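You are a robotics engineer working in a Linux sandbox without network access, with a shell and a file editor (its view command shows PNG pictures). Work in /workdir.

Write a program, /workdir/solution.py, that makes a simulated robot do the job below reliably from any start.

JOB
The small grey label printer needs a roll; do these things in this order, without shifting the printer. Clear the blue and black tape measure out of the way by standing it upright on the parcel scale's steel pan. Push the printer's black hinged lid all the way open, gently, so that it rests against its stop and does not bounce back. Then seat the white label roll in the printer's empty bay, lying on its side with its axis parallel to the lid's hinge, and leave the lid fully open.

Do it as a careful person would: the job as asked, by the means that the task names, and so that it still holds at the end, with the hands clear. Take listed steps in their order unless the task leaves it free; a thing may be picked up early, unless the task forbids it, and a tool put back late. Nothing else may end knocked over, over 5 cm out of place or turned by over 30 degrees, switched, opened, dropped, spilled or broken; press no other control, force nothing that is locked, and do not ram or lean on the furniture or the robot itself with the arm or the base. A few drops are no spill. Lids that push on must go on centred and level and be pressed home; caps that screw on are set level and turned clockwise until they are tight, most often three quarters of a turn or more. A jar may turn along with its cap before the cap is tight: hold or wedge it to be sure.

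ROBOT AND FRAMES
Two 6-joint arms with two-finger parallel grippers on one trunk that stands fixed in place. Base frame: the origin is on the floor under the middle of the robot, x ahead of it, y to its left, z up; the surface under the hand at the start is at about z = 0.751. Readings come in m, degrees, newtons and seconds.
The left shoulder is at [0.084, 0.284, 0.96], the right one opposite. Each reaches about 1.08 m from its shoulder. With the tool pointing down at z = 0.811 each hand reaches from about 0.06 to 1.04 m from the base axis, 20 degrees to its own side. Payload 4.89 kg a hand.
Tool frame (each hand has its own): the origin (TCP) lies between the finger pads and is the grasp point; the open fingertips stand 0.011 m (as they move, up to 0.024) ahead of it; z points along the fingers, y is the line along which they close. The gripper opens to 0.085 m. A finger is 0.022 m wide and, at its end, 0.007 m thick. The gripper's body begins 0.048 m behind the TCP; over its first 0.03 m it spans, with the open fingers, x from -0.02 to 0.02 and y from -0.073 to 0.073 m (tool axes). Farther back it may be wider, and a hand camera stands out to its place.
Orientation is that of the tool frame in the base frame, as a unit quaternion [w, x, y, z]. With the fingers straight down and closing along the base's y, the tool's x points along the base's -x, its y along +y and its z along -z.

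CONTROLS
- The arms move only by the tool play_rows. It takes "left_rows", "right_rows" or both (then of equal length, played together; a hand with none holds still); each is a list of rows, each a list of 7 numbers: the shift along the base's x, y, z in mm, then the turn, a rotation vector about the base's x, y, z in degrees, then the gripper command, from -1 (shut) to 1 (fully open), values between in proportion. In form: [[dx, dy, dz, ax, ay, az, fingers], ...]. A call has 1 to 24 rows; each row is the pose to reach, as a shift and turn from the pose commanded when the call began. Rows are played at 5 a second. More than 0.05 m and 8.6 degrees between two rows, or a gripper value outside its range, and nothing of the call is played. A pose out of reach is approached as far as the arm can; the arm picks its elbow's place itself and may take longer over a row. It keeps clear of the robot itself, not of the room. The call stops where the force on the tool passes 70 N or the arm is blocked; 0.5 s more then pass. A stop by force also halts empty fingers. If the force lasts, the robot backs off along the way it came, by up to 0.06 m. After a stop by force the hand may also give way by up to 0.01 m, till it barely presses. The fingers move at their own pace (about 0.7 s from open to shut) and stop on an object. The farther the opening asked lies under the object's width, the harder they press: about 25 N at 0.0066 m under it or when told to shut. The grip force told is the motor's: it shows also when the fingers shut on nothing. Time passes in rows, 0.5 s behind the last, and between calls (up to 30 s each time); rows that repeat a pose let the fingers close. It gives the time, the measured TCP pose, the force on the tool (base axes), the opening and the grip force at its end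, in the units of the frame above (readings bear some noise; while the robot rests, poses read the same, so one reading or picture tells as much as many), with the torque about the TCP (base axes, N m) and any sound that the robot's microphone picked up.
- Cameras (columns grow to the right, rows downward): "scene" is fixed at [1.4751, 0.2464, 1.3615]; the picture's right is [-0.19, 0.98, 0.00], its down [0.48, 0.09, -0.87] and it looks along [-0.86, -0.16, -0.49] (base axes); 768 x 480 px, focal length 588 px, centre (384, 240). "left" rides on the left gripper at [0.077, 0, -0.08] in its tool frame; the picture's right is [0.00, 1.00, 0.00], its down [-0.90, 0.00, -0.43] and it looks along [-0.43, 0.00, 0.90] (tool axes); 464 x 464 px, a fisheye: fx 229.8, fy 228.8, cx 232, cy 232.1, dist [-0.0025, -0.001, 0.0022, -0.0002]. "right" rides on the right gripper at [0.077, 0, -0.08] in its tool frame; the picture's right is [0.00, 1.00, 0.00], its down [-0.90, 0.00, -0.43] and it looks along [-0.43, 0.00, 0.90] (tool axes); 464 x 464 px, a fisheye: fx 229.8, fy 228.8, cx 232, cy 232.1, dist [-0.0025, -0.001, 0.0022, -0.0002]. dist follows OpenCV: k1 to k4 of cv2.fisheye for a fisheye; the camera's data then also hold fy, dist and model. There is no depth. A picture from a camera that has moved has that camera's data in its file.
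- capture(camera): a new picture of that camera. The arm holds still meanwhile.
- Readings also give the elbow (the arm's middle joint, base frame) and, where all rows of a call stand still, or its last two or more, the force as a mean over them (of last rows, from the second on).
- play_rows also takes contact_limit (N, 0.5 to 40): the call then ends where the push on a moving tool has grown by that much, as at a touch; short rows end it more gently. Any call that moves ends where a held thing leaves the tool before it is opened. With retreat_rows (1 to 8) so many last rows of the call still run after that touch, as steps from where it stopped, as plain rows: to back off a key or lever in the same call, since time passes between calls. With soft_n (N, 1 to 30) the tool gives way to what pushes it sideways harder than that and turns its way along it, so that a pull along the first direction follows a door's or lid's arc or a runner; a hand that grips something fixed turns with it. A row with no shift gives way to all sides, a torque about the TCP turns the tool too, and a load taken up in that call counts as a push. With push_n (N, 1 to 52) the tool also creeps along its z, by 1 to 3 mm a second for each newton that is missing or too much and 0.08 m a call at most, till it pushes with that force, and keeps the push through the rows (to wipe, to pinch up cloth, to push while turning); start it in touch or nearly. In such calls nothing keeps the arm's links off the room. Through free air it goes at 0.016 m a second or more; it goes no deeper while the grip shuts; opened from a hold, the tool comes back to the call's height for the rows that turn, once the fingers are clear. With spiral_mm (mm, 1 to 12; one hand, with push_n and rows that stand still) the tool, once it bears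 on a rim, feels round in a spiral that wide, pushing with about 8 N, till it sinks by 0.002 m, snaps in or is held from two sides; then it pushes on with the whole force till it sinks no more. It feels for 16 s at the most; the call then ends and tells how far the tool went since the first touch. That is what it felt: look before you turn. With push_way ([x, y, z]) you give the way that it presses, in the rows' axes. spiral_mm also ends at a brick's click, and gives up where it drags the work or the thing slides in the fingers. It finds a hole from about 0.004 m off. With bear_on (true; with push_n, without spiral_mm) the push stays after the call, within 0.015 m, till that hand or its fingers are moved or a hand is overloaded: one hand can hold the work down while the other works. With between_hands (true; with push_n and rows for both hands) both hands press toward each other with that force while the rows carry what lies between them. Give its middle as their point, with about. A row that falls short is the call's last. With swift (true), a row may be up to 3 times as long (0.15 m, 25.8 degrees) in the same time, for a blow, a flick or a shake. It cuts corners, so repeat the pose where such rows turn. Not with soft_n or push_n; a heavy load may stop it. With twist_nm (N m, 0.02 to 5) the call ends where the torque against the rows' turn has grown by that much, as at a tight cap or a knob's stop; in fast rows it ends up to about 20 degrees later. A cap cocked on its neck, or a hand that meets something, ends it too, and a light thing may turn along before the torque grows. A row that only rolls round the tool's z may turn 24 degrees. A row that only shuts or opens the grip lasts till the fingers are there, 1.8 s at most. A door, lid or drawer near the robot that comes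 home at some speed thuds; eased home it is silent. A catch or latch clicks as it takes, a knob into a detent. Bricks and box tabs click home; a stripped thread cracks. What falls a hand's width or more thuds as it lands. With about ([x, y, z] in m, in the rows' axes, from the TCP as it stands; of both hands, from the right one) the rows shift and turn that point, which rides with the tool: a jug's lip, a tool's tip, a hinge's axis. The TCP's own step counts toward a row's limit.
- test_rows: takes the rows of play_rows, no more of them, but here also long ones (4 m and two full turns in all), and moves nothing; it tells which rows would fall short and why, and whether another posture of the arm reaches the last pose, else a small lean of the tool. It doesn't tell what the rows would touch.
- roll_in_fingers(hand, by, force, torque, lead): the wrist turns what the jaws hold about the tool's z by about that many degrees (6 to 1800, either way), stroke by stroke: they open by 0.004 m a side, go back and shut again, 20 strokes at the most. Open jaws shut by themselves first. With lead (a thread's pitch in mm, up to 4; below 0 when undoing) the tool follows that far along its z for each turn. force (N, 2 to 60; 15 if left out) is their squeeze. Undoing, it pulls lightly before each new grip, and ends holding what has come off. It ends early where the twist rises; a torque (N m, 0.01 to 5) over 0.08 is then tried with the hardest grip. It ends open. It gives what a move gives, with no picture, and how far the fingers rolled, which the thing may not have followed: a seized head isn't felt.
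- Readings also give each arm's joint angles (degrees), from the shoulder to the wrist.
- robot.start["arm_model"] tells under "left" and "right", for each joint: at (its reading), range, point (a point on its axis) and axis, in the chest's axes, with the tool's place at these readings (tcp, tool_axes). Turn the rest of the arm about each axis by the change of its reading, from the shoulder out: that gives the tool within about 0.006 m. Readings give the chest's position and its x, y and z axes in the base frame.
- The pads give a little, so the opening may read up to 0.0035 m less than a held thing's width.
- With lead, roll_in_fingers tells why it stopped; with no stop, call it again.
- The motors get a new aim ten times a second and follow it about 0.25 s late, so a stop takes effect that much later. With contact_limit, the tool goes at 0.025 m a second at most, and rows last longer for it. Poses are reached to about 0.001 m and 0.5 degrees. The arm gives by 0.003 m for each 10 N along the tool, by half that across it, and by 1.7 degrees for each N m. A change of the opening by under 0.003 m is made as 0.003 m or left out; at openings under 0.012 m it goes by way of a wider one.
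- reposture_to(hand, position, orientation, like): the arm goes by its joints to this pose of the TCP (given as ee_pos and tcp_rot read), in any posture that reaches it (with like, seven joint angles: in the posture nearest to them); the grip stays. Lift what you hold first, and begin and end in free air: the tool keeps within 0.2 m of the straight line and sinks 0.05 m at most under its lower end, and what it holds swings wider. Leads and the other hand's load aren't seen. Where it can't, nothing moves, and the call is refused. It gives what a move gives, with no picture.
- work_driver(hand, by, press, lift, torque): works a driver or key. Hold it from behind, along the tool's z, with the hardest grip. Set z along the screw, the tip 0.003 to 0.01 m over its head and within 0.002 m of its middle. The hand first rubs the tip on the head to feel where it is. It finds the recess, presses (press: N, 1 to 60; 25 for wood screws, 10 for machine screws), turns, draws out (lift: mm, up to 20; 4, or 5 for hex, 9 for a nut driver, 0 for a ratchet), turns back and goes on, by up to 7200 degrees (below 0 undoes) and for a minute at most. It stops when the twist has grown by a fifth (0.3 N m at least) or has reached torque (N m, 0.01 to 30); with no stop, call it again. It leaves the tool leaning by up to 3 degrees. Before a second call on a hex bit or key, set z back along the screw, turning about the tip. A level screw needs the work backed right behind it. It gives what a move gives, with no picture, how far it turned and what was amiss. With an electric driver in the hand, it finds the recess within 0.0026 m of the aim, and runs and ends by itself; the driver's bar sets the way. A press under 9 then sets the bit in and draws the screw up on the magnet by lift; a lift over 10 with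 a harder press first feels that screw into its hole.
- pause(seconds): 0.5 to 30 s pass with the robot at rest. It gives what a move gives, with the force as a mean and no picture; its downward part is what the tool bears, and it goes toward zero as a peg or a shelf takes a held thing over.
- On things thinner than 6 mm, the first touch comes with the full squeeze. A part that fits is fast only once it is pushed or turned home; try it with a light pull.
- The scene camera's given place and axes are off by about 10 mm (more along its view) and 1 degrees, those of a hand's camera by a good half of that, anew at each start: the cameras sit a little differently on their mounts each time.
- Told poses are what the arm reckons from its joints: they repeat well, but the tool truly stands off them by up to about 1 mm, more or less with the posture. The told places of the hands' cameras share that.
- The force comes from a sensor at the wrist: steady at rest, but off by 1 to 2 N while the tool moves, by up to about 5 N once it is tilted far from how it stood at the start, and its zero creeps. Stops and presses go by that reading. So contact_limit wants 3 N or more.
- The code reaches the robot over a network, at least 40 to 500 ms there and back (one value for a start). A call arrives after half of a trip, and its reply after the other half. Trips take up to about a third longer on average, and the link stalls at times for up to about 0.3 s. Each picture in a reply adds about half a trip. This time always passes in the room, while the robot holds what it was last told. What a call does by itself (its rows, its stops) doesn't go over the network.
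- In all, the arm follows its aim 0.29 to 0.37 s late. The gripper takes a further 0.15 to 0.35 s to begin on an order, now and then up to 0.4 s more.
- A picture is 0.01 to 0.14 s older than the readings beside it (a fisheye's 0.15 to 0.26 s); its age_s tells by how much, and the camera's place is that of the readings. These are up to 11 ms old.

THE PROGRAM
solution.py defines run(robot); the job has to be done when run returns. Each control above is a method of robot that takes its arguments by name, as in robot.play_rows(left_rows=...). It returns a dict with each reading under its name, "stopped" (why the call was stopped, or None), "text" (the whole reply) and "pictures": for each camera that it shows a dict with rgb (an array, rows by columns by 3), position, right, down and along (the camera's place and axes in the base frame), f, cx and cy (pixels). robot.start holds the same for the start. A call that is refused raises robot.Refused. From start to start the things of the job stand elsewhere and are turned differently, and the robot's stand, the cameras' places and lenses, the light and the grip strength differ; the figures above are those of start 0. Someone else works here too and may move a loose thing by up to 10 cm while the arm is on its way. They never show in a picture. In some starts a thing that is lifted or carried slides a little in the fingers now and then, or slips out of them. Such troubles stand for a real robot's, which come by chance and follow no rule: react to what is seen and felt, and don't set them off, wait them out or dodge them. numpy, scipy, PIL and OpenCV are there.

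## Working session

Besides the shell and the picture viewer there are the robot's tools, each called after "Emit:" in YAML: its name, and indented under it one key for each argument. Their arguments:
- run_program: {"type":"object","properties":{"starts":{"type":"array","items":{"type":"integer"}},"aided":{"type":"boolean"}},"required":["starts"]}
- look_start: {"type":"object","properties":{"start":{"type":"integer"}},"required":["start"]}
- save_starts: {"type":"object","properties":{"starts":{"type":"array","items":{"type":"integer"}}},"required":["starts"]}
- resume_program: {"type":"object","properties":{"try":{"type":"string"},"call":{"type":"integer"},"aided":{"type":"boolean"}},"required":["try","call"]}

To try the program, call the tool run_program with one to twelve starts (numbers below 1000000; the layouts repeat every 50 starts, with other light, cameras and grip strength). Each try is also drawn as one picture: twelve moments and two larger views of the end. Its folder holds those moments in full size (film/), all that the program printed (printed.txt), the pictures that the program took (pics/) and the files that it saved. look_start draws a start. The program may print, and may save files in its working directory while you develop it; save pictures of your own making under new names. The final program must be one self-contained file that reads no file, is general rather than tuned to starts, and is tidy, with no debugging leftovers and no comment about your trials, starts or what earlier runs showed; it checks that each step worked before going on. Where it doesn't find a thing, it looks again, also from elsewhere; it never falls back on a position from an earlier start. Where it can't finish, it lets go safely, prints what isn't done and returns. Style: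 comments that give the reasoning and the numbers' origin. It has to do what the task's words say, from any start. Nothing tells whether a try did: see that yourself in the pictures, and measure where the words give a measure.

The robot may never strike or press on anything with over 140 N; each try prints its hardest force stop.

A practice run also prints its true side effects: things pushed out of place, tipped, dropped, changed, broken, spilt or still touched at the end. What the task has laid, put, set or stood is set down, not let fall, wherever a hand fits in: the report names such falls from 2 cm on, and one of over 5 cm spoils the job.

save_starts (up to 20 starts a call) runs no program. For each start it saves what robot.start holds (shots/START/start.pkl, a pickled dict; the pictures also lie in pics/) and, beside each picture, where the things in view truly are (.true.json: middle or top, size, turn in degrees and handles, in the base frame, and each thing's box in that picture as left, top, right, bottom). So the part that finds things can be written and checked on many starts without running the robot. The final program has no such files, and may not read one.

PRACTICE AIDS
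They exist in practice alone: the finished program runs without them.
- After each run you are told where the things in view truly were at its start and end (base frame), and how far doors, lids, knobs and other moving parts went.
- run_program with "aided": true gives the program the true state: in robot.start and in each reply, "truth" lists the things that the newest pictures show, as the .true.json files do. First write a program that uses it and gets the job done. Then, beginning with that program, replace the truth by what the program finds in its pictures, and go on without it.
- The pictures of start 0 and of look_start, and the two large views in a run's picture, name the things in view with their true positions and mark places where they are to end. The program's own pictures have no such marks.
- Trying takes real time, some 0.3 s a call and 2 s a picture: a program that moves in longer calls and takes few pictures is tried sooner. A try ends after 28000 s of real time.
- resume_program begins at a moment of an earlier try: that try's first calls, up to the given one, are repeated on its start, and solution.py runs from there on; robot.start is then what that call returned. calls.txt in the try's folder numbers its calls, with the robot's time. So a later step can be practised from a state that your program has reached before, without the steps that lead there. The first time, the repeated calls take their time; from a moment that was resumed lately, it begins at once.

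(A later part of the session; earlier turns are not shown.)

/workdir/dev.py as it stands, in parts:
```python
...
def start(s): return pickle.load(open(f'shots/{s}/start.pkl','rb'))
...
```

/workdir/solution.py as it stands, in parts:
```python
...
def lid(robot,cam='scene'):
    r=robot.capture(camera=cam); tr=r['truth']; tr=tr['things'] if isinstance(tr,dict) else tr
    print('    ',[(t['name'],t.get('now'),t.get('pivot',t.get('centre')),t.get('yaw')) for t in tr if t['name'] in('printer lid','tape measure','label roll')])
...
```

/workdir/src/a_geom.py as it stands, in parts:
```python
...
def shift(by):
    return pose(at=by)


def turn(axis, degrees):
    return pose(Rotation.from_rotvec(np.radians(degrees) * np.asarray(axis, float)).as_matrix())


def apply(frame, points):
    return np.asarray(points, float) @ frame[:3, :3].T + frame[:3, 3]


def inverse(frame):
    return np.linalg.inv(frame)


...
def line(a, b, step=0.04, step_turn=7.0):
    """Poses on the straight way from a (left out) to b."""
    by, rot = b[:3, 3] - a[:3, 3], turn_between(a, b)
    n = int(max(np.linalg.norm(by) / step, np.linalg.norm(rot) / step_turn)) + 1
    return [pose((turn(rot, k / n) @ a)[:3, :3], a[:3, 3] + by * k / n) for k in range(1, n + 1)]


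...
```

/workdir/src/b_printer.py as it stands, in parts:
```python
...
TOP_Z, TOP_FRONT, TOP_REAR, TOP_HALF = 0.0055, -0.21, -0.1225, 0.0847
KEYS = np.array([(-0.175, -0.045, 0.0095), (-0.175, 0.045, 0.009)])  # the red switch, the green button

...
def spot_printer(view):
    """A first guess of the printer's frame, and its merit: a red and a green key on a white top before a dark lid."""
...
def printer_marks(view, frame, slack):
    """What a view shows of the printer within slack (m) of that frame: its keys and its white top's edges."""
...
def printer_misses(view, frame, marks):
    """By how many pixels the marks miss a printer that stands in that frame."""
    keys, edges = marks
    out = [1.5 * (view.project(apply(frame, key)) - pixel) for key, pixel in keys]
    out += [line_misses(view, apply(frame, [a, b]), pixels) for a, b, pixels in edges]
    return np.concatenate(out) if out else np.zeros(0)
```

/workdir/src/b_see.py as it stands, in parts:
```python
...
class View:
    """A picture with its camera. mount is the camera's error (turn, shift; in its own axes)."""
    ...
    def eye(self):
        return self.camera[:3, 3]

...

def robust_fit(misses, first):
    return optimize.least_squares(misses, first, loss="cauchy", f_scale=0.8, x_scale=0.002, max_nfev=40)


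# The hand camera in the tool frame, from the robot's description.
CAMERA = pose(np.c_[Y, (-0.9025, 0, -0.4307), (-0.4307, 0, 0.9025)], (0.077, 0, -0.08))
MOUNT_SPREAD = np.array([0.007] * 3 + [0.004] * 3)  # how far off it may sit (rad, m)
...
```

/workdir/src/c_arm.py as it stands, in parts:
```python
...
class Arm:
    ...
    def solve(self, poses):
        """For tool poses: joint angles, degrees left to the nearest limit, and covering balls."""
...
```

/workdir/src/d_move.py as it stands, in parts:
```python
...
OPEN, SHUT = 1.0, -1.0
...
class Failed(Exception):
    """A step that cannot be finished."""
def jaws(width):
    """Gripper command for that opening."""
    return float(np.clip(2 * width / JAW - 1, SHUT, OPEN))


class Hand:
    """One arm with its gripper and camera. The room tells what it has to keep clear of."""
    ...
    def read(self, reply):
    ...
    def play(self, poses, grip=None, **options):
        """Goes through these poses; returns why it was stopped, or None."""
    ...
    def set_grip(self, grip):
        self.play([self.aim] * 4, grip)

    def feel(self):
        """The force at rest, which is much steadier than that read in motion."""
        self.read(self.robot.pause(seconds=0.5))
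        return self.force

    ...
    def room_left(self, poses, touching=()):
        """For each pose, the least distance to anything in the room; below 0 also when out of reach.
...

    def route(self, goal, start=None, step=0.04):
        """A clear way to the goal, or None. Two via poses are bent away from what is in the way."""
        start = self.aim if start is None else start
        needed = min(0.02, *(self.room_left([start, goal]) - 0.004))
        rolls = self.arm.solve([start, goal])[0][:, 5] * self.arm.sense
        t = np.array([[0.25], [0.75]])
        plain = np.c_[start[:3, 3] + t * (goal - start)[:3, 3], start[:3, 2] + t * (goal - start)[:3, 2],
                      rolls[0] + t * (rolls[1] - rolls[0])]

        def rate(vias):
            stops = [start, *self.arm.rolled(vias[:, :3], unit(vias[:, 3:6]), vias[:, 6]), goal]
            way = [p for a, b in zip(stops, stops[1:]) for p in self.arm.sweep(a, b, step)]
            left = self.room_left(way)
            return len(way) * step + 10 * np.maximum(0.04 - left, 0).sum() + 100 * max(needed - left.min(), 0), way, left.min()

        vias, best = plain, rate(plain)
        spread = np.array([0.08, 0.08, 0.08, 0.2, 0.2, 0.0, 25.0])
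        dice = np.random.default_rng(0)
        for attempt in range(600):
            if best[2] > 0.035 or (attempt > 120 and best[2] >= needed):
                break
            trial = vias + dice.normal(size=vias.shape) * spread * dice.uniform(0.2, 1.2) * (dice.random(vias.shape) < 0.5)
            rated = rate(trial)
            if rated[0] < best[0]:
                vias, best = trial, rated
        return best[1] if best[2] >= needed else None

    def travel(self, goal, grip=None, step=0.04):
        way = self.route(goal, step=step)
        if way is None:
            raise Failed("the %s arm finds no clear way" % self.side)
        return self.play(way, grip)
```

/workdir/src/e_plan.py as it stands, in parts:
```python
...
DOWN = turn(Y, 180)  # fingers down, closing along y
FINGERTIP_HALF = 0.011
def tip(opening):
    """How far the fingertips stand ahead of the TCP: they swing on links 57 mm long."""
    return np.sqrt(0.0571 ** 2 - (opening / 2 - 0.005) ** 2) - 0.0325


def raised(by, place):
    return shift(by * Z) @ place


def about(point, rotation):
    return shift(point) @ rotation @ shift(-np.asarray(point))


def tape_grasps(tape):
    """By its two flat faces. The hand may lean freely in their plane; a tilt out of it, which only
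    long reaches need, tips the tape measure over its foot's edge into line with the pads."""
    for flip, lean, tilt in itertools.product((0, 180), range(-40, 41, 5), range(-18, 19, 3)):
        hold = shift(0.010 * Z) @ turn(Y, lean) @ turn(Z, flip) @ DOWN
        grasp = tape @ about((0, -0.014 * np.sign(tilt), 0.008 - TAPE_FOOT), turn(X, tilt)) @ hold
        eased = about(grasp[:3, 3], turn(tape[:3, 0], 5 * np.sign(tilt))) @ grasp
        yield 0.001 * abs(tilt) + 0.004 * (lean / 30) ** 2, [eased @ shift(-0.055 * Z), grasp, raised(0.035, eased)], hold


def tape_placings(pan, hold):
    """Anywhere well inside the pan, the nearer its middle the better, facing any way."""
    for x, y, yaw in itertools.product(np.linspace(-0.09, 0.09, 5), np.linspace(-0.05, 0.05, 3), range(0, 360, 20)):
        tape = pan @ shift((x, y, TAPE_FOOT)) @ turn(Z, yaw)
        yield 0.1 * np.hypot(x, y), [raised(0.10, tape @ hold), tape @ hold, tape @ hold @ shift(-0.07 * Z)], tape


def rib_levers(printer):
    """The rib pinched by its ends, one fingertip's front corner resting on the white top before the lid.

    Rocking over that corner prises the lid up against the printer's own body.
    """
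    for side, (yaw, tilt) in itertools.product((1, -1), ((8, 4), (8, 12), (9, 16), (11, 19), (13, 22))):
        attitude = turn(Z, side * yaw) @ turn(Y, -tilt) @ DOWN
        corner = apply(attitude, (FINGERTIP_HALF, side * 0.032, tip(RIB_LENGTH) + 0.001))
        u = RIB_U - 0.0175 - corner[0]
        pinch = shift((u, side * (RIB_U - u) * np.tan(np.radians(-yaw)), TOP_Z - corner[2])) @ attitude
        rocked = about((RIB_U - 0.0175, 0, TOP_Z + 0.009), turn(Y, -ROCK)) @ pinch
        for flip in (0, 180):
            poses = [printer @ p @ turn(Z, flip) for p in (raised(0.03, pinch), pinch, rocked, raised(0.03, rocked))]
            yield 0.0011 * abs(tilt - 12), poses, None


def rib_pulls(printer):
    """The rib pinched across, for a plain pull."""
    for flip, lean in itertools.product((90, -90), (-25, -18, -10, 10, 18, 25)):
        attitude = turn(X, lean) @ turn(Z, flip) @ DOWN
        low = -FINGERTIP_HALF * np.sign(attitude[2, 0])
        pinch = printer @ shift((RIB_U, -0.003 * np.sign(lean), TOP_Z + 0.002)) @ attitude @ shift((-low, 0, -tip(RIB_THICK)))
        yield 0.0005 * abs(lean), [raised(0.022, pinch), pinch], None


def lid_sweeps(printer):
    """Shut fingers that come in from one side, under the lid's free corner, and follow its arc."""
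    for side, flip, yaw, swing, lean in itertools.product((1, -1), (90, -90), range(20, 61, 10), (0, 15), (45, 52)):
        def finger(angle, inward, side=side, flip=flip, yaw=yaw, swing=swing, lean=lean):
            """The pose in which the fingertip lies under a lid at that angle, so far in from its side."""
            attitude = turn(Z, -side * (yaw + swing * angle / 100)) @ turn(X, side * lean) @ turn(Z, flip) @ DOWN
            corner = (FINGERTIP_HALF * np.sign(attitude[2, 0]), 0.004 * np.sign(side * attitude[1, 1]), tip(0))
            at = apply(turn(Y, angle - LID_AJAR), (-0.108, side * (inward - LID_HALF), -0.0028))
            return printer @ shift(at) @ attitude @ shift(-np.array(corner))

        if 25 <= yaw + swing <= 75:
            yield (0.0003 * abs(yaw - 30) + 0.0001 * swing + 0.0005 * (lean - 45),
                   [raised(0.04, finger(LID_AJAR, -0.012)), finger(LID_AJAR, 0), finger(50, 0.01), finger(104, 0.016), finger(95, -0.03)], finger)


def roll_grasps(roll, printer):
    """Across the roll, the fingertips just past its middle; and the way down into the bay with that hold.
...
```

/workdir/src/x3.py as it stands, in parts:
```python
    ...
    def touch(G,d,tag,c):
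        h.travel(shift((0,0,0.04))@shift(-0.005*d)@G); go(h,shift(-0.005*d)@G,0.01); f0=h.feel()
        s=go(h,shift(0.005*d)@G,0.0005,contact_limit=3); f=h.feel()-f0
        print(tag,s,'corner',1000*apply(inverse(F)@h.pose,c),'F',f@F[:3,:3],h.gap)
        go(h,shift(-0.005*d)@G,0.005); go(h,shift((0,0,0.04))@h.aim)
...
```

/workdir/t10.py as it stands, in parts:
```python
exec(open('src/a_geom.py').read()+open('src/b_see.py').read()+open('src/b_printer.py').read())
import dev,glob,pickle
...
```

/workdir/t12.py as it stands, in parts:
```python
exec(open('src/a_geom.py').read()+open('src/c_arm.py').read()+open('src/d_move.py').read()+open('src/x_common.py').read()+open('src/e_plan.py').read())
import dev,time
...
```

```bash
cd /workdir && cp src/b_see.py src/old_b_see.py && python3 - <<'E'
s=open('src/b_see.py').read()
s=s[:s.index('# The hand camera in the tool frame')].rstrip()+'\n'
open('src/b_see.py','w').write(s)
s=open('src/b_printer.py').read()
s+='''

def fit_printer(views, frame, mount, slacks):
    """Refines the printer's frame, and with it (in place) the mount of the camera that took the views.

    Also tells how many of the marks then fit to within a pixel.
    """
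    for slack in slacks:
        marks = [printer_marks(view, frame, slack) for view in views]

        def moved(x, frame=frame):
            return frame @ shift(x[6:9]) @ turn(Z, 100 * x[9])

        def misses(x):
            mount[:] = x[:6]
            return np.concatenate([printer_misses(v, moved(x), m) for v, m in zip(views, marks)] + [0.5 * x[:6] / MOUNT_SPREAD])

        fit = optimize.least_squares(misses, np.r_[mount, np.zeros(4)], loss="soft_l1" if slack > 0.008 else "cauchy",
                                     f_scale=0.8, x_scale=0.002, max_nfev=40)
        frame, fitting = moved(fit.x), np.sum(abs(misses(fit.x)[:-6]) < 1)
    return frame, fitting
'''
s=s.replace("KEYS = np","MOUNT_SPREAD = np.array([0.008] * 3 + [0.005] * 3)  # how far off a hand camera may sit (rad, m)\nKEYS = np")
open('src/b_printer.py','w').write(s)
s=open('src/b_see.py').read()
s=s[:s.index('def robust_fit')].rstrip()+'\n'
open('src/b_see.py','w').write(s)

s=open('src/e_plan.py').read()
s=s.replace("0.001 * abs(tilt) + 0.004 * (lean / 30) ** 2","0.001 * abs(tilt) + 0.0002 * abs(abs(lean) - 20)")
a=s.index('def rib_levers'); b=s.index('def lid_sweeps')
s=s[:a]+'''def rib_levers(printer):
    """The rib pinched by its ends, one fingertip's front corner resting on the white top before the lid.

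    Rocking over that corner prises the lid up against the printer's own body. A plain pull would
    lift the printer where the catch holds more than the printer's 14 N.
    """
    fulcrum = RIB_U - 0.0175
    for side, (yaw, tilt) in itertools.product((1, -1), ((8, 4), (8, 12), (9, 16), (11, 19), (13, 22), (15, 25))):
        attitude = turn(Z, side * yaw) @ turn(Y, -tilt) @ DOWN
        corner = apply(attitude, (FINGERTIP_HALF, side * 0.032, tip(RIB_LENGTH) + 0.001))
        u = fulcrum - corner[0]
        pinch = shift((u, side * (u - RIB_U) * np.tan(np.radians(yaw)), TOP_Z - corner[2])) @ attitude
        rocked = about((fulcrum, 0, TOP_Z + 0.009), turn(Y, -ROCK)) @ pinch
        for flip in (0, 180):
            poses = [printer @ p @ turn(Z, flip) for p in (raised(0.025, pinch), pinch, rocked, raised(0.025, rocked))]
            yield 0.0008 * abs(tilt - 12), poses, None


def rib_pulls(printer):
    """The rib pinched across, for a plain pull; the arm can lean aside with this hold."""
    for flip, lean, tilt in itertools.product((90, -90), (-25, -18, -10, 10, 18, 25), (0, 4, 8)):
        attitude = turn(Y, -tilt) @ turn(X, lean) @ turn(Z, flip) @ DOWN
        lowest = np.array([-FINGERTIP_HALF * np.sign(attitude[2, 0]), 0, tip(RIB_THICK)])
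        pinch = printer @ shift((RIB_U, -0.003 * np.sign(lean), TOP_Z + 0.002)) @ attitude @ shift(-lowest)
        yield 0.0005 * abs(lean) + 0.001 * tilt, [raised(0.022, pinch), pinch], None


'''+s[b:]
s=s.replace("finger(95, -0.03)]","finger(95, 0.016) @ shift(-0.05 * Z)]")
s=s.replace('''def tape_grasps''','''def viewpoints(target, distance, earlier=()):
    """Poses from which the hand camera sees the target clear of the fingers: the more upright,
    and the less like the earlier poses, the better."""
    leans = [np.eye(4)] + [turn(apply(turn(Z, way), X), lean) for lean in (12, 24, 36) for way in range(0, 360, 30)]
    for lean, yaw in itertools.product(leans, range(0, 360, 30)):
        look = shift(target) @ lean @ turn(Z, yaw) @ DOWN @ shift((0.25 * distance - 0.06, 0, -distance))
        new = min([np.linalg.norm((look - e)[:3, :3] * (0.5, 0, 1.5)) for e in earlier], default=0)
        yield 0.05 * (1 - lean[2, 2]) - 0.03 * min(new, 1.1), [look], None


def tape_grasps''')
open('src/e_plan.py','w').write(s)

s=open('src/d_move.py').read()
s=s.replace('''    def route(self''','''    def ranked(self, options, touching=(), least=0.003):
        """The options that leave that much room, the best first, each as its poses and its note."""
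        dislikes, poses, notes = zip(*options)
        poses = np.array(poses)
        room = self.room_left(poses, touching).reshape(poses.shape[:2]).min(1)
        rolls = self.arm.solve(poses)[0][:, 5].reshape(poses.shape[:2])
        rolling = abs(np.diff(rolls, prepend=self.arm.solve(self.aim)[0][0, 5])).sum(1)
        cost = np.array(dislikes) + 0.05 * np.exp((least - room) / 0.01) + 2e-5 * rolling
        return [(poses[k], notes[k]) for k in np.argsort(cost) if room[k] >= least and abs(rolls[k]).max() < 165]

    def route(self''')
s+='''
    def go(self, goal, step=0.02, **options):
        """Straight to the goal, so far a row."""
        return self.play(line(self.aim, goal, step), **options)
'''
open('src/d_move.py','w').write(s)
E
cat > src/a_model.py <<'E'


# ---------------------------------------------------------------- the things and their sizes
# Sizes (m) are measured from hand camera pictures and by touch. The printer's frame has its origin
# in the middle of the hinge: u runs from the printer's front to the hinge, v along the hinge, z up.

LID_HALF, LID_AJAR, LID_STOP = 0.0845, 2.5, 100.0
RIB_U, RIB_LENGTH, RIB_THICK = -0.1115, 0.06, 0.008
ROCK = 20
TAPE_FOOT = 0.034
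ROLL_RADIUS, ROLL_HALF, ROLL_PAST = 0.04, 0.05, 0.005
ROLL_RELEASE = (-0.060, 0, -0.012)
FURNITURE = [
    ("post", (-0.395, -0.36, 0.224, 0.252, -0.12, 1.5)), ("lamp switch", (-0.433, -0.395, 0.209, 0.267, 0.232, 0.32)),
    ("shut carton", (0.06, 0.30, -0.635, -0.165, -0.118, 0.133)), ("open carton", (-0.34, 0.03, -1.15, -0.56, -0.115, 0.235)),
    ("lamp boxes", (-0.45, -0.36, -1.1, -0.484, -0.118, 0.11)), ("socket", (-0.175, -0.065, 0.215, 0.31, -0.115, 0.02)),
    ("bench", (-0.78, 0.42, -2, 0.33, -0.2, -0.115)), ("printer", (-0.215, 0.005, -0.085, 0.085, -0.115, 0.014))]


class Room:
    """What the arms have to keep clear of."""

    def __init__(self):
        self.printer = None
        self.things = {}  # name: (frame, box)

    def obstacles(self):
        if self.printer is None:
            return [("anything on the bench", np.eye(4), (0.2, 2, -2, 2, 0, 1.11))]
        return [(name, self.printer, box) for name, box in FURNITURE] + [(name, *thing) for name, thing in self.things.items()]
E
cat > src/f_job.py <<'E'


# ---------------------------------------------------------------- the job

def first(choices, what):
    for choice in choices:
        return choice
    raise Failed("the arm has no room or reach to " + what)


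class Job:
    def __init__(self, robot):
        self.robot, self.room = robot, Room()
        self.hands = left, right = [Hand(robot, side, self.room) for side in ("left", "right")]
        left.other, right.other = right, left
        self.mounts = {name: np.zeros(6) for name in ("scene", "left", "right")}
        self.hand = left

    def view(self, camera=None):
        camera = camera or self.hand.side
        return View(self.robot.capture(camera=camera)["pictures"][camera], camera, self.mounts[camera])

    def look(self, target, distance, earlier=(), least=0.025):
        hand = self.hand
        (place,), _ = first(hand.ranked(viewpoints(target, distance, earlier), least=least), "look")
        hand.travel(place)
        return self.view()

    def find_printer(self):
        views = [View(p, name, self.mounts[name]) for name, p in self.robot.start["pictures"].items()]
        lookouts = [(hand, shift((x, y * side, 1.25)) @ turn(Z, heading) @ turn(Y, -25) @ turn(Z, 90 * side) @ DOWN)
                    for heading in (20, -20) for hand, side, x, y in ((self.hands[1], -1, 0.45, 0.12), (self.hands[0], 1, 0.35, 0.15))]
        while True:
            frame, merit = max(((f, m + (m > 0) * (v.name != "scene")) for v in views for f, m in [spot_printer(v)]), key=lambda s: s[1])
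            if merit:
                self.room.printer = frame
                return
            if not lookouts:
                raise Failed("the printer is not to be seen")
            hand, place = lookouts.pop(0)
            hand.travel(place)
            views = [self.view(hand.side), self.view("scene")]

    def choose_hand(self):
        printer = self.room.printer
        levers = np.array([poses for _, poses, _ in rib_levers(printer)])
        self.hand = min(self.hands, key=lambda h: np.linalg.norm(h.arm.base - apply(printer, (RIB_U, 0, 0))))
        idle = self.hand.other
        side = np.sign(idle.arm.base[1])
        rests = [(0.05 * (0.5 - y), [shift((x, side * y, 1.24)) @ DOWN], None) for x in (0.3, 0.42) for y in (0.3, 0.4, 0.5)]
        idle.travel(first(idle.ranked(rests, least=0.03), "draw back")[0][0])

    def survey(self):
        hand, room = self.hand, self.room
        views, places = [], []
        for distance in (0.2, 0.15, 0.13, 0.13, 0.13):
            views.append(self.look(apply(room.printer, (-0.15, 0, 0)), distance, places, least=0.03 if views else 0.05))
            places.append(hand.aim)
            if len(views) == 1:
                frame, merit = spot_printer(views[0])
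                room.printer = frame if merit else room.printer
            room.printer, fitting = fit_printer(views, room.printer, self.mounts[hand.side], (0.02, 0.005, 0.002))
            self.note("survey", fitting)
        self.views = views

    def carry_tape(self, tape, pan):
        hand, room = self.hand, self.room
        room.things["tape"] = tape, (-0.036, 0.036, -0.016, 0.016, -0.034, 0.034)
        (near, grasp, lifted), hold, (above, down, away), stood = first(
            (taking + placing for taking in hand.ranked(tape_grasps(tape), ("tape", "printer", "scale"))[:40]
             for placing in hand.ranked(tape_placings(pan, taking[1]), ("tape", "scale"))), "move the tape measure")
        hand.travel(near, OPEN)
        self.view()
        hand.go(grasp, 0.005, contact_limit=5)
        hand.set_grip(SHUT)
        self.note("tape grip")
        del room.things["tape"]
        hand.go(lifted, 0.01)
        hand.load = np.array([[*inverse(hold)[:3, 3], 0.045]])
        hand.travel(above)
        hand.go(raised(0.02, down))
        hand.go(raised(-0.012, down), 0.002, contact_limit=3)
        self.note("tape down", (hand.pose - down)[2, 3])
        hand.set_grip(OPEN)
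        hand.load = hand.load[:0]
        hand.go(away)
        room.things["tape"] = stood, (-0.036, 0.036, -0.016, 0.016, -0.034, 0.034)
        self.look(stood[:3, 3], 0.14, [hand.aim])

    def lever_lid(self, above, pinch, rocked, away):
        hand = self.hand
        hand.travel(above, jaws(0.07))
        hand.go(raised(0.003, pinch), 0.005, contact_limit=4)
        free = hand.feel()
        hand.go(raised(-0.01, pinch), 0.001, contact_limit=3)
        error = (hand.pose - pinch)[2, 3] - (tip(RIB_LENGTH) - tip(hand.gap)) * pinch[2, 2]
        self.note("touch", error)
        self.room.printer = raised(error, self.room.printer)
        pinch, rocked = raised(error, pinch), raised(error + 0.001, rocked)
        hand.play([pinch] * 5, SHUT)
        self.note("pinch", free)
        hand.play(line(pinch, rocked, step_turn=4.1) + [rocked] * 2)
        self.note("rocked")
        for lift in (0.0025, 0.005):
            hand.play([raised(lift, rocked)] * 3)
            self.note("lift")
            if (free - hand.force)[2] > 5:
                break
        held = (free - hand.force)[2] > 5
        hand.play([rocked] * 4, jaws(0.074))
        hand.go(away)
        self.note("away")
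        return not held

    def pull_lid(self, above, pinch):
        hand = self.hand
        hand.travel(above, jaws(0.024))
        hand.go(raised(0.003, pinch), 0.005, contact_limit=4)
        free = hand.feel()
        hand.go(raised(-0.008, pinch), 0.001, contact_limit=3)
        self.note("touch", (hand.pose - pinch)[2, 3])
        pinch = raised((hand.pose - pinch)[2, 3] + 0.001, pinch)
        hand.play([pinch] * 5, SHUT)
        hand.play([raised(0.011, pinch)] * 4)
        self.note("pulled", free)
        held = (free - hand.force)[2] > 5
        hand.go(raised(0.001 if held else 0.006, pinch), 0.002)
        hand.set_grip(jaws(0.024))
        hand.go(above)
        self.note("away")
        return not held

    def sweep_lid(self):
        hand = self.hand
        (above, *_), finger = first(hand.ranked(lid_sweeps(self.room.printer), ("printer",)), "lift the lid")
        hand.travel(above, SHUT)
        hand.go(finger(LID_AJAR, -0.012))
        hand.go(finger(LID_AJAR, -0.004))
        hand.go(finger(LID_AJAR, 0.007), 0.0005, contact_limit=3)
        entry = finger(LID_AJAR, 0)
        depth = (hand.pose - entry)[:3, 3] @ (finger(LID_AJAR, 1) - entry)[:3, 3]
        self.note("entry", depth, finger.__defaults__)

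        def under(angle):
            return finger(angle, depth + np.interp(angle, (6, 12, 42, 82), (0, 0.003, 0.009, 0.016)))

        hand.play([under(a) for a in np.r_[3:13, 14:95:2]] + [under(94)] * 2)
        self.note("arc")
        moving = hand.force
        for angle in np.arange(94.6, 106, 0.6):
            hand.play([under(angle)] * 3)
            self.note("step %.1f" % angle, brief=True)
            if (moving - hand.force) @ self.room.printer[:3, 0] > 1.6:
                break
        hand.go(under(angle - 4), 0.002)
        hand.go(hand.aim @ shift(-0.05 * Z))
        self.room.things["lid"] = self.room.printer @ turn(Y, LID_STOP), (-0.122, 0, -LID_HALF, LID_HALF, -0.006, 0.02)
        self.note("open")

    def carry_roll(self, roll):
        hand, room = self.hand, self.room
        room.things["roll"] = roll, (-0.05, 0.05, -0.04, 0.04, -0.04, 0.04)
        (near, grasp, lifted, above, seat), hold = first(hand.ranked(roll_grasps(roll, room.printer), ("roll", "bench", "printer", "lid", "scale")), "move the roll")
        hand.travel(near, OPEN)
        self.view()
        hand.go(grasp, 0.005, contact_limit=5)
        hand.set_grip(SHUT)
        self.note("roll grip")
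        del room.things["roll"]
        hand.go(lifted, 0.01)
        hand.load = np.array([[*inverse(hold)[:3, 3], 0.06]])
        hand.travel(above)
        self.view()
        hand.go(raised(0.045, seat), 0.01)
        hand.go(seat, 0.003, contact_limit=4)
        self.note("seat", (hand.pose - seat)[2, 3])
        hand.set_grip(jaws(0.083))
        hand.load = hand.load[:0]
        hand.go(raised(0.045, seat), 0.01)
        hand.go(above, grip=OPEN)
        self.note("out")

    def run(self):
        room = self.room
        self.find_printer()
        self.note("first")
        self.choose_hand()
        hand = self.hand
        self.survey()
        self.look(apply(room.printer, (-0.18, -0.33, -0.06)), 0.28)
        pan = self.true("scale platter")
        room.things["scale"] = pan, (-0.2, 0.2, -0.2, 0.2, -0.06, 0)
        self.carry_tape(self.true("tape measure"), pan)
        for attempt in range(3):
            levers = hand.ranked(rib_levers(room.printer), ("printer",))
            if self.lever_lid(*levers[0][0]) if levers else self.pull_lid(*first(hand.ranked(rib_pulls(room.printer), ("printer",)), "pull")[0]):
                break
        self.sweep_lid()
        hand.grip = OPEN
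        self.look(apply(room.printer, (-0.06, 0, 0.02)), 0.18)
        self.look(apply(room.printer, (-0.5, -0.2, -0.08)), 0.3)
        self.look(self.true("label roll")[:3, 3], 0.15)
        self.carry_roll(self.true("label roll"))
        self.look(apply(room.printer, (-0.06, 0, 0.02)), 0.18)
        self.note("end")
E
cat > src/z_dev.py <<'E'


import pickle
np.set_printoptions(precision=4,suppress=True,linewidth=200)
LM={'tape measure':(-0.060,0),'bench lamp switch':(-0.4355,0.238),'print button':(-0.175,0.045),'printer switch':(-0.175,-0.045),'printer lid':(-0.0615,0)}
def true_frame(T):
    a=[(0,0),(-0.1115,0)]; b=[T['printer lid']['pivot'][:2],T['printer lid']['handles'][0][:2]]
    for k,v in LM.items():
        if k in T: a.append(v); b.append(T[k]['centre'][:2])
    a=np.array(a);b=np.array(b); A=(a-a.mean(0))@[1,1j];B=(b-b.mean(0))@[1,1j]
    y=np.angle((B*A.conj()).sum()); F=np.eye(4); F[:2,:2]=[[np.cos(y),-np.sin(y)],[np.sin(y),np.cos(y)]]
    F[:2,3]=b.mean(0)-F[:2,:2]@a.mean(0); F[2,3]=T['printer lid']['pivot'][2]
    return F
class Spy:
    def __init__(s,robot):
        s.r=robot; s.start=robot.start; s.Refused=robot.Refused; s.T={}; s.log=[]; s.F=None; s.n=0; s.see(robot.start)
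    def see(s,r):
        for t in r.get('truth') or []: s.T[t['name']]=t
        if s.F is None and 'printer lid' in s.T and 'print button' in s.T: s.F=true_frame(s.T); s.p0=np.array(s.T['printer lid']['pivot'])
    def __getattr__(s,name):
        def call(**k):
            r=getattr(s.r,name)(**k); s.n+=1; s.see(r)
            if name=='capture':
                j=s.job; s.log.append(dict(n=s.n,camera=k['camera'],truth=dict(s.T),printer=j.room.printer,mount=j.mounts[k['camera']].copy(),hand=j.hand.pose,F=s.F,things=dict(j.room.things)))
            else:
                x=[l for l in r['text'].split('\n') if l and not l.startswith(('left','right','chest','time','truth'))]
                if (x or r['stopped']) and not ('contact_limit' in k and 'sound' not in r['text']): print('   #%d'%s.n,r['stopped'],str(x)[:250])
            return r
        return call
def note(self,tag,*more,brief=False):
    s=self.robot; h=self.hand; F=self.room.printer; out=['#%d %.0fs %s'%(s.n,h.reply['time_s'],tag)]
    if tag in('first','survey'):
        if s.F is not None: D=inverse(s.F)@F; out+=['err at rib',((apply(D,(-0.11,0,0))-(-0.11,0,0))*1000).round(1),np.degrees(D[1,0]).round(2)]
        out+=['mount',(self.mounts[h.side]*1000).round(1)]
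    else:
        if 'printer lid' in s.T and s.F is not None: t=s.T['printer lid']; out+=['lid',t['now'],((t['pivot']-s.p0)*1000).round(0)]
        out+=['F',(h.force@F[:3,:3]).round(1),'gap',h.gap,h.reply[h.side+'_finger_force']]
    print(*out,*[np.round(m,4) for m in more])
def true(self,name):
    t=self.robot.T[name]; return shift(t.get('top',t.get('centre')))@turn(Z,t['yaw'])
Job.note=note; Job.true=true
def run(robot):
    spy=Spy(robot); job=spy.job=Job(spy)
    try: job.run()
    finally: pickle.dump(spy.log,open('log.pkl','wb'))
E
cat > mk.sh <<'E'
#!/bin/bash
cat src/a_geom.py src/a_model.py src/b_see.py src/b_printer.py $(ls src/b_things.py 2>/dev/null) src/c_arm.py src/d_move.py src/e_plan.py src/f_job.py src/z_dev.py > solution.py
python3 -m pyflakes solution.py 2>/dev/null || python3 -c "import ast;ast.parse(open('solution.py').read())"
E
chmod +x mk.sh; ./mk.sh
```

```text
(no output)
```

Emit:
run_program:
  starts: [22,13]
  aided: true

```text
start 22: the program ran to its end; ended at 227 s after 106 calls; force stops 0; side effects: printer lid was not taken as far as it goes; picture: runs/017_start22/film.png
truly, at the start (base frame, m): tape measure middle [0.876, 0.316, 0.909], turned -85.0 degrees; scale platter top [0.851, -0.018, 0.812], turned -85.0 degrees; printer lid middle [0.874, 0.316, 0.87], turned to -0.0 degrees (shut 0.0, open 100.0); label roll middle [0.516, 0.035, 0.791], turned -142.0 degrees; bench lamp switch middle [0.481, 0.518, 1.145], turned to 8.0 degrees (shut -8.0, open 8.0); daylight lamp box middle [0.581, -0.253, 0.864], turned -85.0 degrees; print button middle [0.758, 0.35, 0.879], slid to -0.0 (shut 0.0, open 0.003); printer switch middle [0.766, 0.261, 0.879], turned to -8.0 degrees (shut -8.0,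 open 8.0); short carton flap middle [0.836, -0.286, 1.049], turned to 120.0 degrees (shut 0.0, open 120.0); cleaning rag middle [0.367, 0.391, 0.753], its own corners [[0.224, 0.425, 0.752], [0.226, 0.422, 0.754], [0.479, 0.48, 0.754], [0.479, 0.482, 0.752]], 52% lying open; tare button middle [0.694, -0.094, 0.8], slid to -0.0 (shut 0.0, open 0.003); daylight lamp box middle [0.591, -0.388, 0.864], turned -80.0 degrees
truly, at the end (base frame, m): tape measure middle [0.851, -0.019, 0.846], turned -165.0 degrees; scale platter top [0.851, -0.018, 0.812], turned -85.0 degrees; printer lid middle [0.876, 0.319, 0.87], turned to -0.0 degrees (shut 0.0, open 100.0); label roll middle [0.881, 0.322, 0.915], turned -85.0 degrees; printer switch middle [0.768, 0.263, 0.879], turned to -8.0 degrees (shut -8.0, open 8.0); print button middle [0.759, 0.353, 0.879], slid to -0.0 (shut 0.0, open 0.003); label printer middle [0.795, 0.311, 0.815], turned -84.0 degrees; label printer plug middle [0.795, 0.547, 0.824], turned 5.0 degrees; label printer cord middle [0.82, 0.461, 0.762]; long carton flap middle [0.712, -0.563, 1.054], turned to 120.0 degrees (shut 0.0, open 120.0); daylight lamp box middle [0.606, -0.522, 0.864], turned -89.0 degrees; daylight lamp box middle [0.591, -0.388, 0.864], turned -80.0 degrees; parcel scale middle [0.821, -0.02, 0.783], turned -85.0 degrees; long carton flap middle [1.092, -0.066, 0.999], turned to -0.2 degrees (shut 0.0, open 120.0)
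truly, parts that move: printer lid turns from 0 (shut) to 100 (open) degrees: -0 at the start, -0 to 0.5 on the way, -0 at the end; bench lamp switch turns from -8 (shut) to 8 (open) degrees: 8 at the start, 8 to 8 on the way, 8 at the end; print button slides from 0 (shut) to 3 (open) mm: -0 at the start, -0 to -0 on the way, -0 at the end; printer switch turns from -8 (shut) to 8 (open) degrees: -8 at the start, -8 to -8 on the way, -8 at the end; short carton flap turns from 0 (shut) to 120 (open) degrees: 120 at the start, 120 to 120 on the way, 120 at the end; tare button slides from 0 (shut) to 3 (open) mm: -0 at the start, -0 to -0 on the way, -0 at the end; long carton flap turns from 0 (shut) to 120 (open) degrees: 120 at the start, 120 to 120 on the way, 120 at the end; long carton flap turns from 0 (shut) to 120 (open) degrees: 120 at the start, 120 to 120 on the way, 120 at the end
15s rocked lid 0.4 [1. 5. 2.] F [-1.1 -2.9 -1.7] gap 0.0605 28.9
#46 116s lift lid 0.4 [1. 5. 2.] F [-1.9 -0.1 -6.8] gap 0.0605 29.0
#48 119s away lid -0.0 [1. 3. 0.] F [ 0.3  0.9 -1. ] gap 0.0739 0.2
#52 128s touch lid -0.0 [1. 3. 0.] F [ 0.9 -0.2  0.7] gap 0.0701 0.4 0.0
#53 130s pinch lid -0.0 [1. 4. 0.] F [ 2.1 -6.7  0. ] gap 0.0605 29.0 [ 0.  -0.3 -0.2]
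#54 132s rocked lid 0.5 [2. 6. 2.] F [-2.3 -2.2 -2.8] gap 0.0605 28.9
#55 134s lift lid 0.5 [2. 7. 2.] F [-1.4 -0.7 -7.4] gap 0.0605 28.8
#57 137s away lid -0.0 [2. 5. 0.] F [ 0.5  0.5 -0.3] gap 0.0739 0.1
#61 145s entry lid -0.0 [2. 5. 0.] F [ 0.6 -0.4 -0.8] gap 0.0 23.1 -0.0029 [ 1 90 40 15 45]
#64 159s arc lid -0.0 [2. 5. 0.] F [0.8 1.2 0.1] gap 0.0 23.4
#65 161s step 94.6 lid -0.0 [2. 5. 0.] F [ 0.8  0.5 -0.1] gap 0.0 23.1
#66 162s step 95.2 lid -0.0 [2. 5. 0.] F [0.2 1.5 0. ] gap 0.0 23.6
#67 164s step 95.8 lid -0.0 [2. 5. 0.] F [ 0.2  1.4 -0.3] gap 0.0 22.9
#68 165s step 96.4 lid -0.0 [2. 5. 0.] F [-0.1  1.2 -0.3] gap 0.0 23.6
#69 167s step 97.0 lid -0.0 [2. 5. 0.] F [ 0.3  1.3 -0.7] gap 0.0 23.5
#70 168s step 97.6 lid -0.0 [2. 5. 0.] F [ 0.5  0.4 -0.4] gap 0.0 23.7
#71 170s step 98.2 lid -0.0 [2. 5. 0.] F [ 1.   1.3 -0.1] gap 0.0 23.3
#72 171s step 98.8 lid -0.0 [2. 5. 0.] F [ 1.   1.4 -0.4] gap 0.0 23.6
#73 172s step 99.4 lid -0.0 [2. 5. 0.] F [ 0.8  1.2 -0.3] gap 0.0 23.2
#74 174s step 100.0 lid -0.0 [2. 5. 0.] F [ 0.5  0.7 -0.5] gap 0.0 23.1
#75 176s step 100.6 lid -0.0 [2. 5. 0.] F [ 0.7  0.6 -0.6] gap 0.0 23.5
#76 177s step 101.2 lid -0.0 [2. 5. 0.] F [ 0.6  0.9 -0.8] gap 0.0 23.4
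#77 178s step 101.8 lid -0.0 [2. 5. 0.] F [ 1.1  1.  -0.3] gap 0.0 23.0
#78 180s step 102.4 lid -0.0 [2. 5. 0.] F [ 0.6  1.4 -0.2] gap 0.0 23.4
#79 181s step 103.0 lid -0.0 [2. 5. 0.] F [-0.1  1.2 -0.4] gap 0.0 23.6
#80 183s step 103.6 lid -0.0 [2. 5. 0.] F [ 0.2  0.8 -0.3] gap 0.0 23.2
#81 184s step 104.2 lid -0.0 [2. 5. 0.] F [ 0.   1.2 -0.7] gap 0.0 23.6
#82 186s step 104.8 lid -0.0 [2. 5. 0.] F [ 0.5  1.2 -0.9] gap 0.0 22.8
#83 187s step 105.4 lid -0.0 [2. 5. 0.] F [ 0.8  1.1 -0.7] gap 0.0 23.6
#84 189s step 106.0 lid -0.0 [2. 5. 0.] F [ 0.6  1.2 -0.5] gap 0.0 23.2
#86 192s open lid -0.0 [2. 5. 0.] F [ 0.4  1.  -0.5] gap 0.0 23.5
#96 209s roll grip lid -0.0 [2. 5. 0.] F [ 0.2  0.1 -0.2] gap 0.08 28.5
#101 220s seat lid -0.0 [2. 5. 0.] F [ 1.   0.2 -4.1] gap 0.0792 26.5 0.0527
#104 224s out lid -0.0 [2. 5. 0.] F [ 0.2  0.6 -0.5] gap 0.0829 0.1
#106 226s end lid -0.0 [2. 5. 0.] F [ 0.5  1.  -0.3] gap 0.0829 0.2

start 13: the program ran to its end; ended at 163 s after 75 calls; force stops 0; side effects: none; picture: runs/017_start13/film.png
truly, at the start (base frame, m): tape measure middle [0.687, -0.065, 0.903], turned 52.0 degrees; scale platter top [0.933, 0.161, 0.807], turned 52.0 degrees; printer lid middle [0.688, -0.066, 0.864], turned to -0.0 degrees (shut 0.0, open 100.0); label roll middle [0.96, -0.207, 0.786], turned 58.0 degrees; long carton flap middle [0.697, 0.435, 0.993], turned to -0.2 degrees (shut 0.0, open 120.0); long carton flap middle [0.791, 0.361, 0.993], turned to -0.2 degrees (shut 0.0, open 120.0); label printer plug middle [0.588, -0.289, 0.819], turned 142.0 degrees; print button middle [0.749, -0.171, 0.873], slid to -0.0 (shut 0.0, open 0.003); bench lamp switch middle [0.836, -0.483, 1.139], turned to 8.0 degrees (shut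 -8.0, open 8.0); label printer cord middle [0.629, -0.209, 0.757]; printer switch middle [0.805, -0.1, 0.873], turned to -8.0 degrees (shut -8.0, open 8.0)
truly, at the end (base frame, m): tape measure middle [0.838, 0.121, 0.84], turned 72.0 degrees; scale platter top [0.933, 0.161, 0.807], turned 52.0 degrees; printer lid middle [0.63, -0.021, 0.925], turned to 100.0 degrees (shut 0.0, open 100.0); label roll middle [0.691, -0.068, 0.805], turned 52.0 degrees; print button middle [0.749, -0.171, 0.873], slid to -0.0 (shut 0.0, open 0.003); printer switch middle [0.804, -0.1, 0.873], turned to -8.0 degrees (shut -8.0, open 8.0); label printer middle [0.752, -0.116, 0.809], turned 52.0 degrees; label printer plug middle [0.588, -0.289, 0.819], turned 142.0 degrees; label printer cord middle [0.629, -0.208, 0.757]; long carton flap middle [0.697, 0.435, 0.993], turned to -0.2 degrees (shut 0.0, open 120.0); bench lamp switch middle [0.836, -0.483, 1.139], turned to 8.0 degrees (shut -8.0, open 8.0); parcel scale middle [0.957, 0.143, 0.778], turned 52.0 degrees
truly, parts that move: printer lid turns from 0 (shut) to 100 (open) degrees: -0 at the start, -0 to 100 on the way, 100 at the end; long carton flap turns from 0 (shut) to 120 (open) degrees: -0.2 at the start, -0.2 to -0.2 on the way, -0.2 at the end; long carton flap turns from 0 (shut) to 120 (open) degrees: -0.2 at the start, -0.2 to -0.2 on the way, -0.2 at the end; print button slides from 0 (shut) to 3 (open) mm: -0 at the start, -0 to -0 on the way, -0 at the end; bench lamp switch turns from -8 (shut) to 8 (open) degrees: 8 at the start, 8 to 8 on the way, 8 at the end; printer switch turns from -8 (shut) to 8 (open) degrees: -8 at the start, -8 to -8 on the way, -8 at the end; long carton flap turns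 from 0 (shut) to 120 (open) degrees: -0.2 at the start, -0.2 to -0.2 on the way, -0.2 at the end; tare button slides from 0 (shut) to 3 (open) mm: -0 at the start, -0 to -0 on the way, -0 at the end
#0 0s first err at rib [-4.6  1.4  5.2] -0.24 mount [0. 0. 0. 0. 0. 0.]
#3 6s survey err at rib [ 9.3 -2.3  1.6] -0.47 mount [-1.6  0.5  0.1  0.   0.   0. ] 32
#6 13s survey err at rib [0.2 0.1 1.5] -0.45 mount [ 1.7  3.2  3.9 -1.5 -1.7 -1.2] 110
#8 16s survey err at rib [-0.3 -0.2 -1. ] -0.67 mount [-0.7  2.7  7.4 -2.1 -3.6  0.7] 161
#11 28s survey err at rib [-0.1 -0.  -0.6] -0.75 mount [ 3.1  1.4  8.2 -1.6 -2.3  0.4] 221
#13 31s survey err at rib [-0.   0.4 -0.8] -0.03 mount [ 2.9  6.7 -2.8 -2.4 -2.4  0.6] 277
#19 44s tape grip lid -0.0 [0. 0. 0.] F [ 0.3 -0.8 -0.9] gap 0.0321 22.7
#23 54s tape down lid -0.0 [0. 0. 0.] F [ 0.7 -0.2 -2.9] gap 0.0321 22.6 -0.0011
#31 73s touch lid -0.0 [0. 0. 0.] F [ 0.4 -0.2  0.2] gap 0.0705 0.0 -0.0003
#32 75s pinch lid 0.0 [0. 0. 0.] F [ 0.3 -0.8 -0.3] gap 0.0603 23.1 [-0.4  0.5  0.1]
#33 77s rocked lid 2.5 [0. 0. 0.] F [ 2.5 -2.4 -0.7] gap 0.0609 22.2
#34 79s lift lid 3.4 [0. 0. 0.] F [ 2.8 -1.8 -1.7] gap 0.0609 23.1
#35 80s lift lid 4.4 [0. 0. 0.] F [ 3.7 -3.4 -2.8] gap 0.0609 23.2
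#37 83s away lid 2.6 [0. 0. 0.] F [ 1.2  0.1 -0.3] gap 0.0741 0.2
#41 92s entry lid 2.6 [0. 0. 0.] F [ 1.8 -0.  -1.1] gap 0.0 16.2 -0.0008 [-1 90 50  0 45]
#44 106s arc lid 95.5 [0. 0. 0.] F [ 1.2 -0.9 -1.4] gap 0.0 17.0
#45 107s step 94.6 lid 96.2 [0. 0. 0.] F [ 1.5 -0.9 -1.2] gap 0.0 16.4
#46 109s step 95.2 lid 96.9 [0. 0. 0.] F [ 1.6 -1.  -1. ] gap 0.0 16.6
#47 110s step 95.8 lid 97.4 [0. 0. 0.] F [ 1.9 -1.2 -1.3] gap 0.0 16.6
#48 112s step 96.4 lid 98.1 [0. 0. 0.] F [ 1.2 -0.9 -1.4] gap 0.0 16.4
#49 113s step 97.0 lid 98.5 [0. 0. 0.] F [ 1.  -0.8 -1.4] gap 0.0 16.5
#50 114s step 97.6 lid 99.2 [0. 0. 0.] F [ 1.7 -0.8 -1.5] gap 0.0 16.7
#51 116s step 98.2 lid 99.9 [0. 0. 0.] F [ 1.3 -0.9 -1.4] gap 0.0 16.6
#52 118s step 98.8 lid 100.0 [0. 0. 0.] F [-0.4  0.2 -1.5] gap 0.0 16.7
#53 119s step 99.4 lid 100.0 [0. 0. 0.] F [-1.5 -2.2  0.4] gap 0.0 16.4
#55 122s open lid 100.0 [0. 0. 0.] F [ 1.6 -0.9 -1.3] gap 0.0 16.4
#65 141s roll grip lid 100.0 [0. 0. 0.] F [-0.  -0.1  0. ] gap 0.0795 22.6
#70 154s seat lid 100.0 [0. 0. 0.] F [ 0.3 -0.3 -3.2] gap 0.0795 22.6 0.0
#73 159s out lid 100.0 [0. 0. 0.] F [ 0.9  0.2 -0.5] gap 0.0831 0.0
#75 162s end lid 100.0 [0. 0. 0.] F [ 0.1  0.2 -0.3] gap 0.0831 0.0
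```

```bash
cd /workdir && head -26 runs/017_start22/printed.txt
```

```text
#0 0s first err at rib [ 2.3 -6.9  0.2] 0.5 mount [0. 0. 0. 0. 0. 0.]
#3 8s survey err at rib [ 7.   5.6 -1.8] -0.32 mount [-0.  0.  0.  0.  0. -0.] 60
#6 17s survey err at rib [ 7.   5.6 -1.8] -0.32 mount [-0.  0.  0.  0.  0. -0.] 60
#9 28s survey err at rib [ 7.   5.6 -1.8] -0.32 mount [-0.  0.  0.  0. -0. -0.] 73
#11 31s survey err at rib [ 7.   5.6 -1.8] -0.32 mount [-0.  0.  0.  0. -0. -0.] 73
#14 40s survey err at rib [ 7.   5.6 -1.8] -0.32 mount [ 0.  0.  0.  0. -0. -0.] 95
#20 56s tape grip lid -0.0 [0. 0. 0.] F [ 0.5  0.4 -0.1] gap 0.032 28.5
#24 67s tape down lid -0.0 [0. 0. 0.] F [ 0.1  0.3 -1.6] gap 0.032 28.3 0.0001
#34 92s touch lid -0.0 [0. 0. 0.] F [0.1 0.5 0.5] gap 0.0704 0.4 0.0019
#35 95s pinch lid 0.0 [0. 3. 0.] F [ 3.2 -5.7 -1. ] gap 0.0605 28.4 [ 0.2  0.  -0.3]
#36 97s rocked lid 0.0 [0. 6. 2.] F [-3.3 -1.3 -2.7] gap 0.0605 28.6
#37 99s lift lid 0.1 [1. 5. 2.] F [-2.7  1.  -9. ] gap 0.0605 28.2
#39 102s away lid -0.0 [1. 2. 0.] F [ 0.8  1.  -0.7] gap 0.0739 0.1
#43 110s touch lid -0.0 [1. 2. 0.] F [ 0.6  0.  -0.1] gap 0.0701 0.4 0.0001
#44 113s pinch lid 0.0 [1. 3. 0.] F [ 4.6 -5.3 -0.3] gap 0.0605 28.5 [ 0.5  0.5 -0.2]
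#45 115s rocked lid 0.4 [1. 5. 2.] F [-1.1 -2.9 -1.7] gap 0.0605 28.9
#46 116s lift lid 0.4 [1. 5. 2.] F [-1.9 -0.1 -6.8] gap 0.0605 29.0
#48 119s away lid -0.0 [1. 3. 0.] F [ 0.3  0.9 -1. ] gap 0.0739 0.2
#52 128s touch lid -0.0 [1. 3. 0.] F [ 0.9 -0.2  0.7] gap 0.0701 0.4 0.0
#53 130s pinch lid -0.0 [1. 4. 0.] F [ 2.1 -6.7  0. ] gap 0.0605 29.0 [ 0.  -0.3 -0.2]
#54 132s rocked lid 0.5 [2. 6. 2.] F [-2.3 -2.2 -2.8] gap 0.0605 28.9
#55 134s lift lid 0.5 [2. 7. 2.] F [-1.4 -0.7 -7.4] gap 0.0605 28.8
#57 137s away lid -0.0 [2. 5. 0.] F [ 0.5  0.5 -0.3] gap 0.0739 0.1
#61 145s entry lid -0.0 [2. 5. 0.] F [ 0.6 -0.4 -0.8] gap 0.0 23.1 -0.0029 [ 1 90 40 15 45]
#64 159s arc lid -0.0 [2. 5. 0.] F [0.8 1.2 0.1] gap 0.0 23.4
#65 161s step 94.6 lid -0.0 [2. 5. 0.] F [ 0.8  0.5 -0.1] gap 0.0 23.1
```

```bash
cd /workdir && python3 - <<'E'
s=open('src/b_printer.py').read()
a=s.index('def fit_printer')
s=s[:a]+'''def fit_printer(views, frame, slack):
    """Refines the printer's frame, and with it (in place) the mount of the camera that took the views.

    Also tells how many of the marks then fit to within a pixel.
    """
    marks = [printer_marks(view, frame, slack) for view in views]
    mount = views[0].mount
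    before = mount.copy()

    def moved(change):
        return frame @ shift(change[6:9]) @ turn(Z, 100 * change[9])

    def misses(change):
        mount[:] = before + change[:6]
        return np.concatenate([printer_misses(v, moved(change), m) for v, m in zip(views, marks)] + [0.5 * mount / MOUNT_SPREAD])

    change = optimize.least_squares(misses, np.zeros(10), loss="soft_l1" if slack > 0.01 else "cauchy",
                                    f_scale=0.8, x_scale=0.004, max_nfev=40).x
    return moved(change), np.sum(abs(misses(change)[:-6]) < 1)
'''
open('src/b_printer.py','w').write(s)
s=open('src/f_job.py').read()
s=s.replace('''            room.printer, fitting = fit_printer(views, room.printer, self.mounts[hand.side], (0.02, 0.005, 0.002))
''','''            for slack in (0.02, 0.005, 0.002):
                room.printer, fitting = fit_printer(views, room.printer, slack)
''')
s=s.replace("np.arange(94.6, 106, 0.6)","np.arange(94.5, 106, 0.5)").replace("> 1.6:","> 2:")
s=s.replace('''            self.note("step %.1f" % angle, brief=True)
''','').replace('''        hand.go(under(angle - 4), 0.002)''','''        self.note("stop", angle)
        hand.go(under(angle - 4), 0.002)''')
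open('src/f_job.py','w').write(s)
s=open('src/z_dev.py').read()
s=s.replace("print('   #%d'%s.n,r['stopped'],str(x)[:250])","say('   #%d'%s.n,r['stopped'],str(x)[:250])").replace("    print(*out,","    say(*out,")
s=s.replace("class Spy:","def say(*a): print(*a,file=open('notes.txt','a'))\nclass Spy:")
open('src/z_dev.py','w').write(s)
E
./mk.sh; ls runs/017_start13
```

```text
calls.txt
film
film.png
log.pkl
pics
printed.txt
solution.py
```

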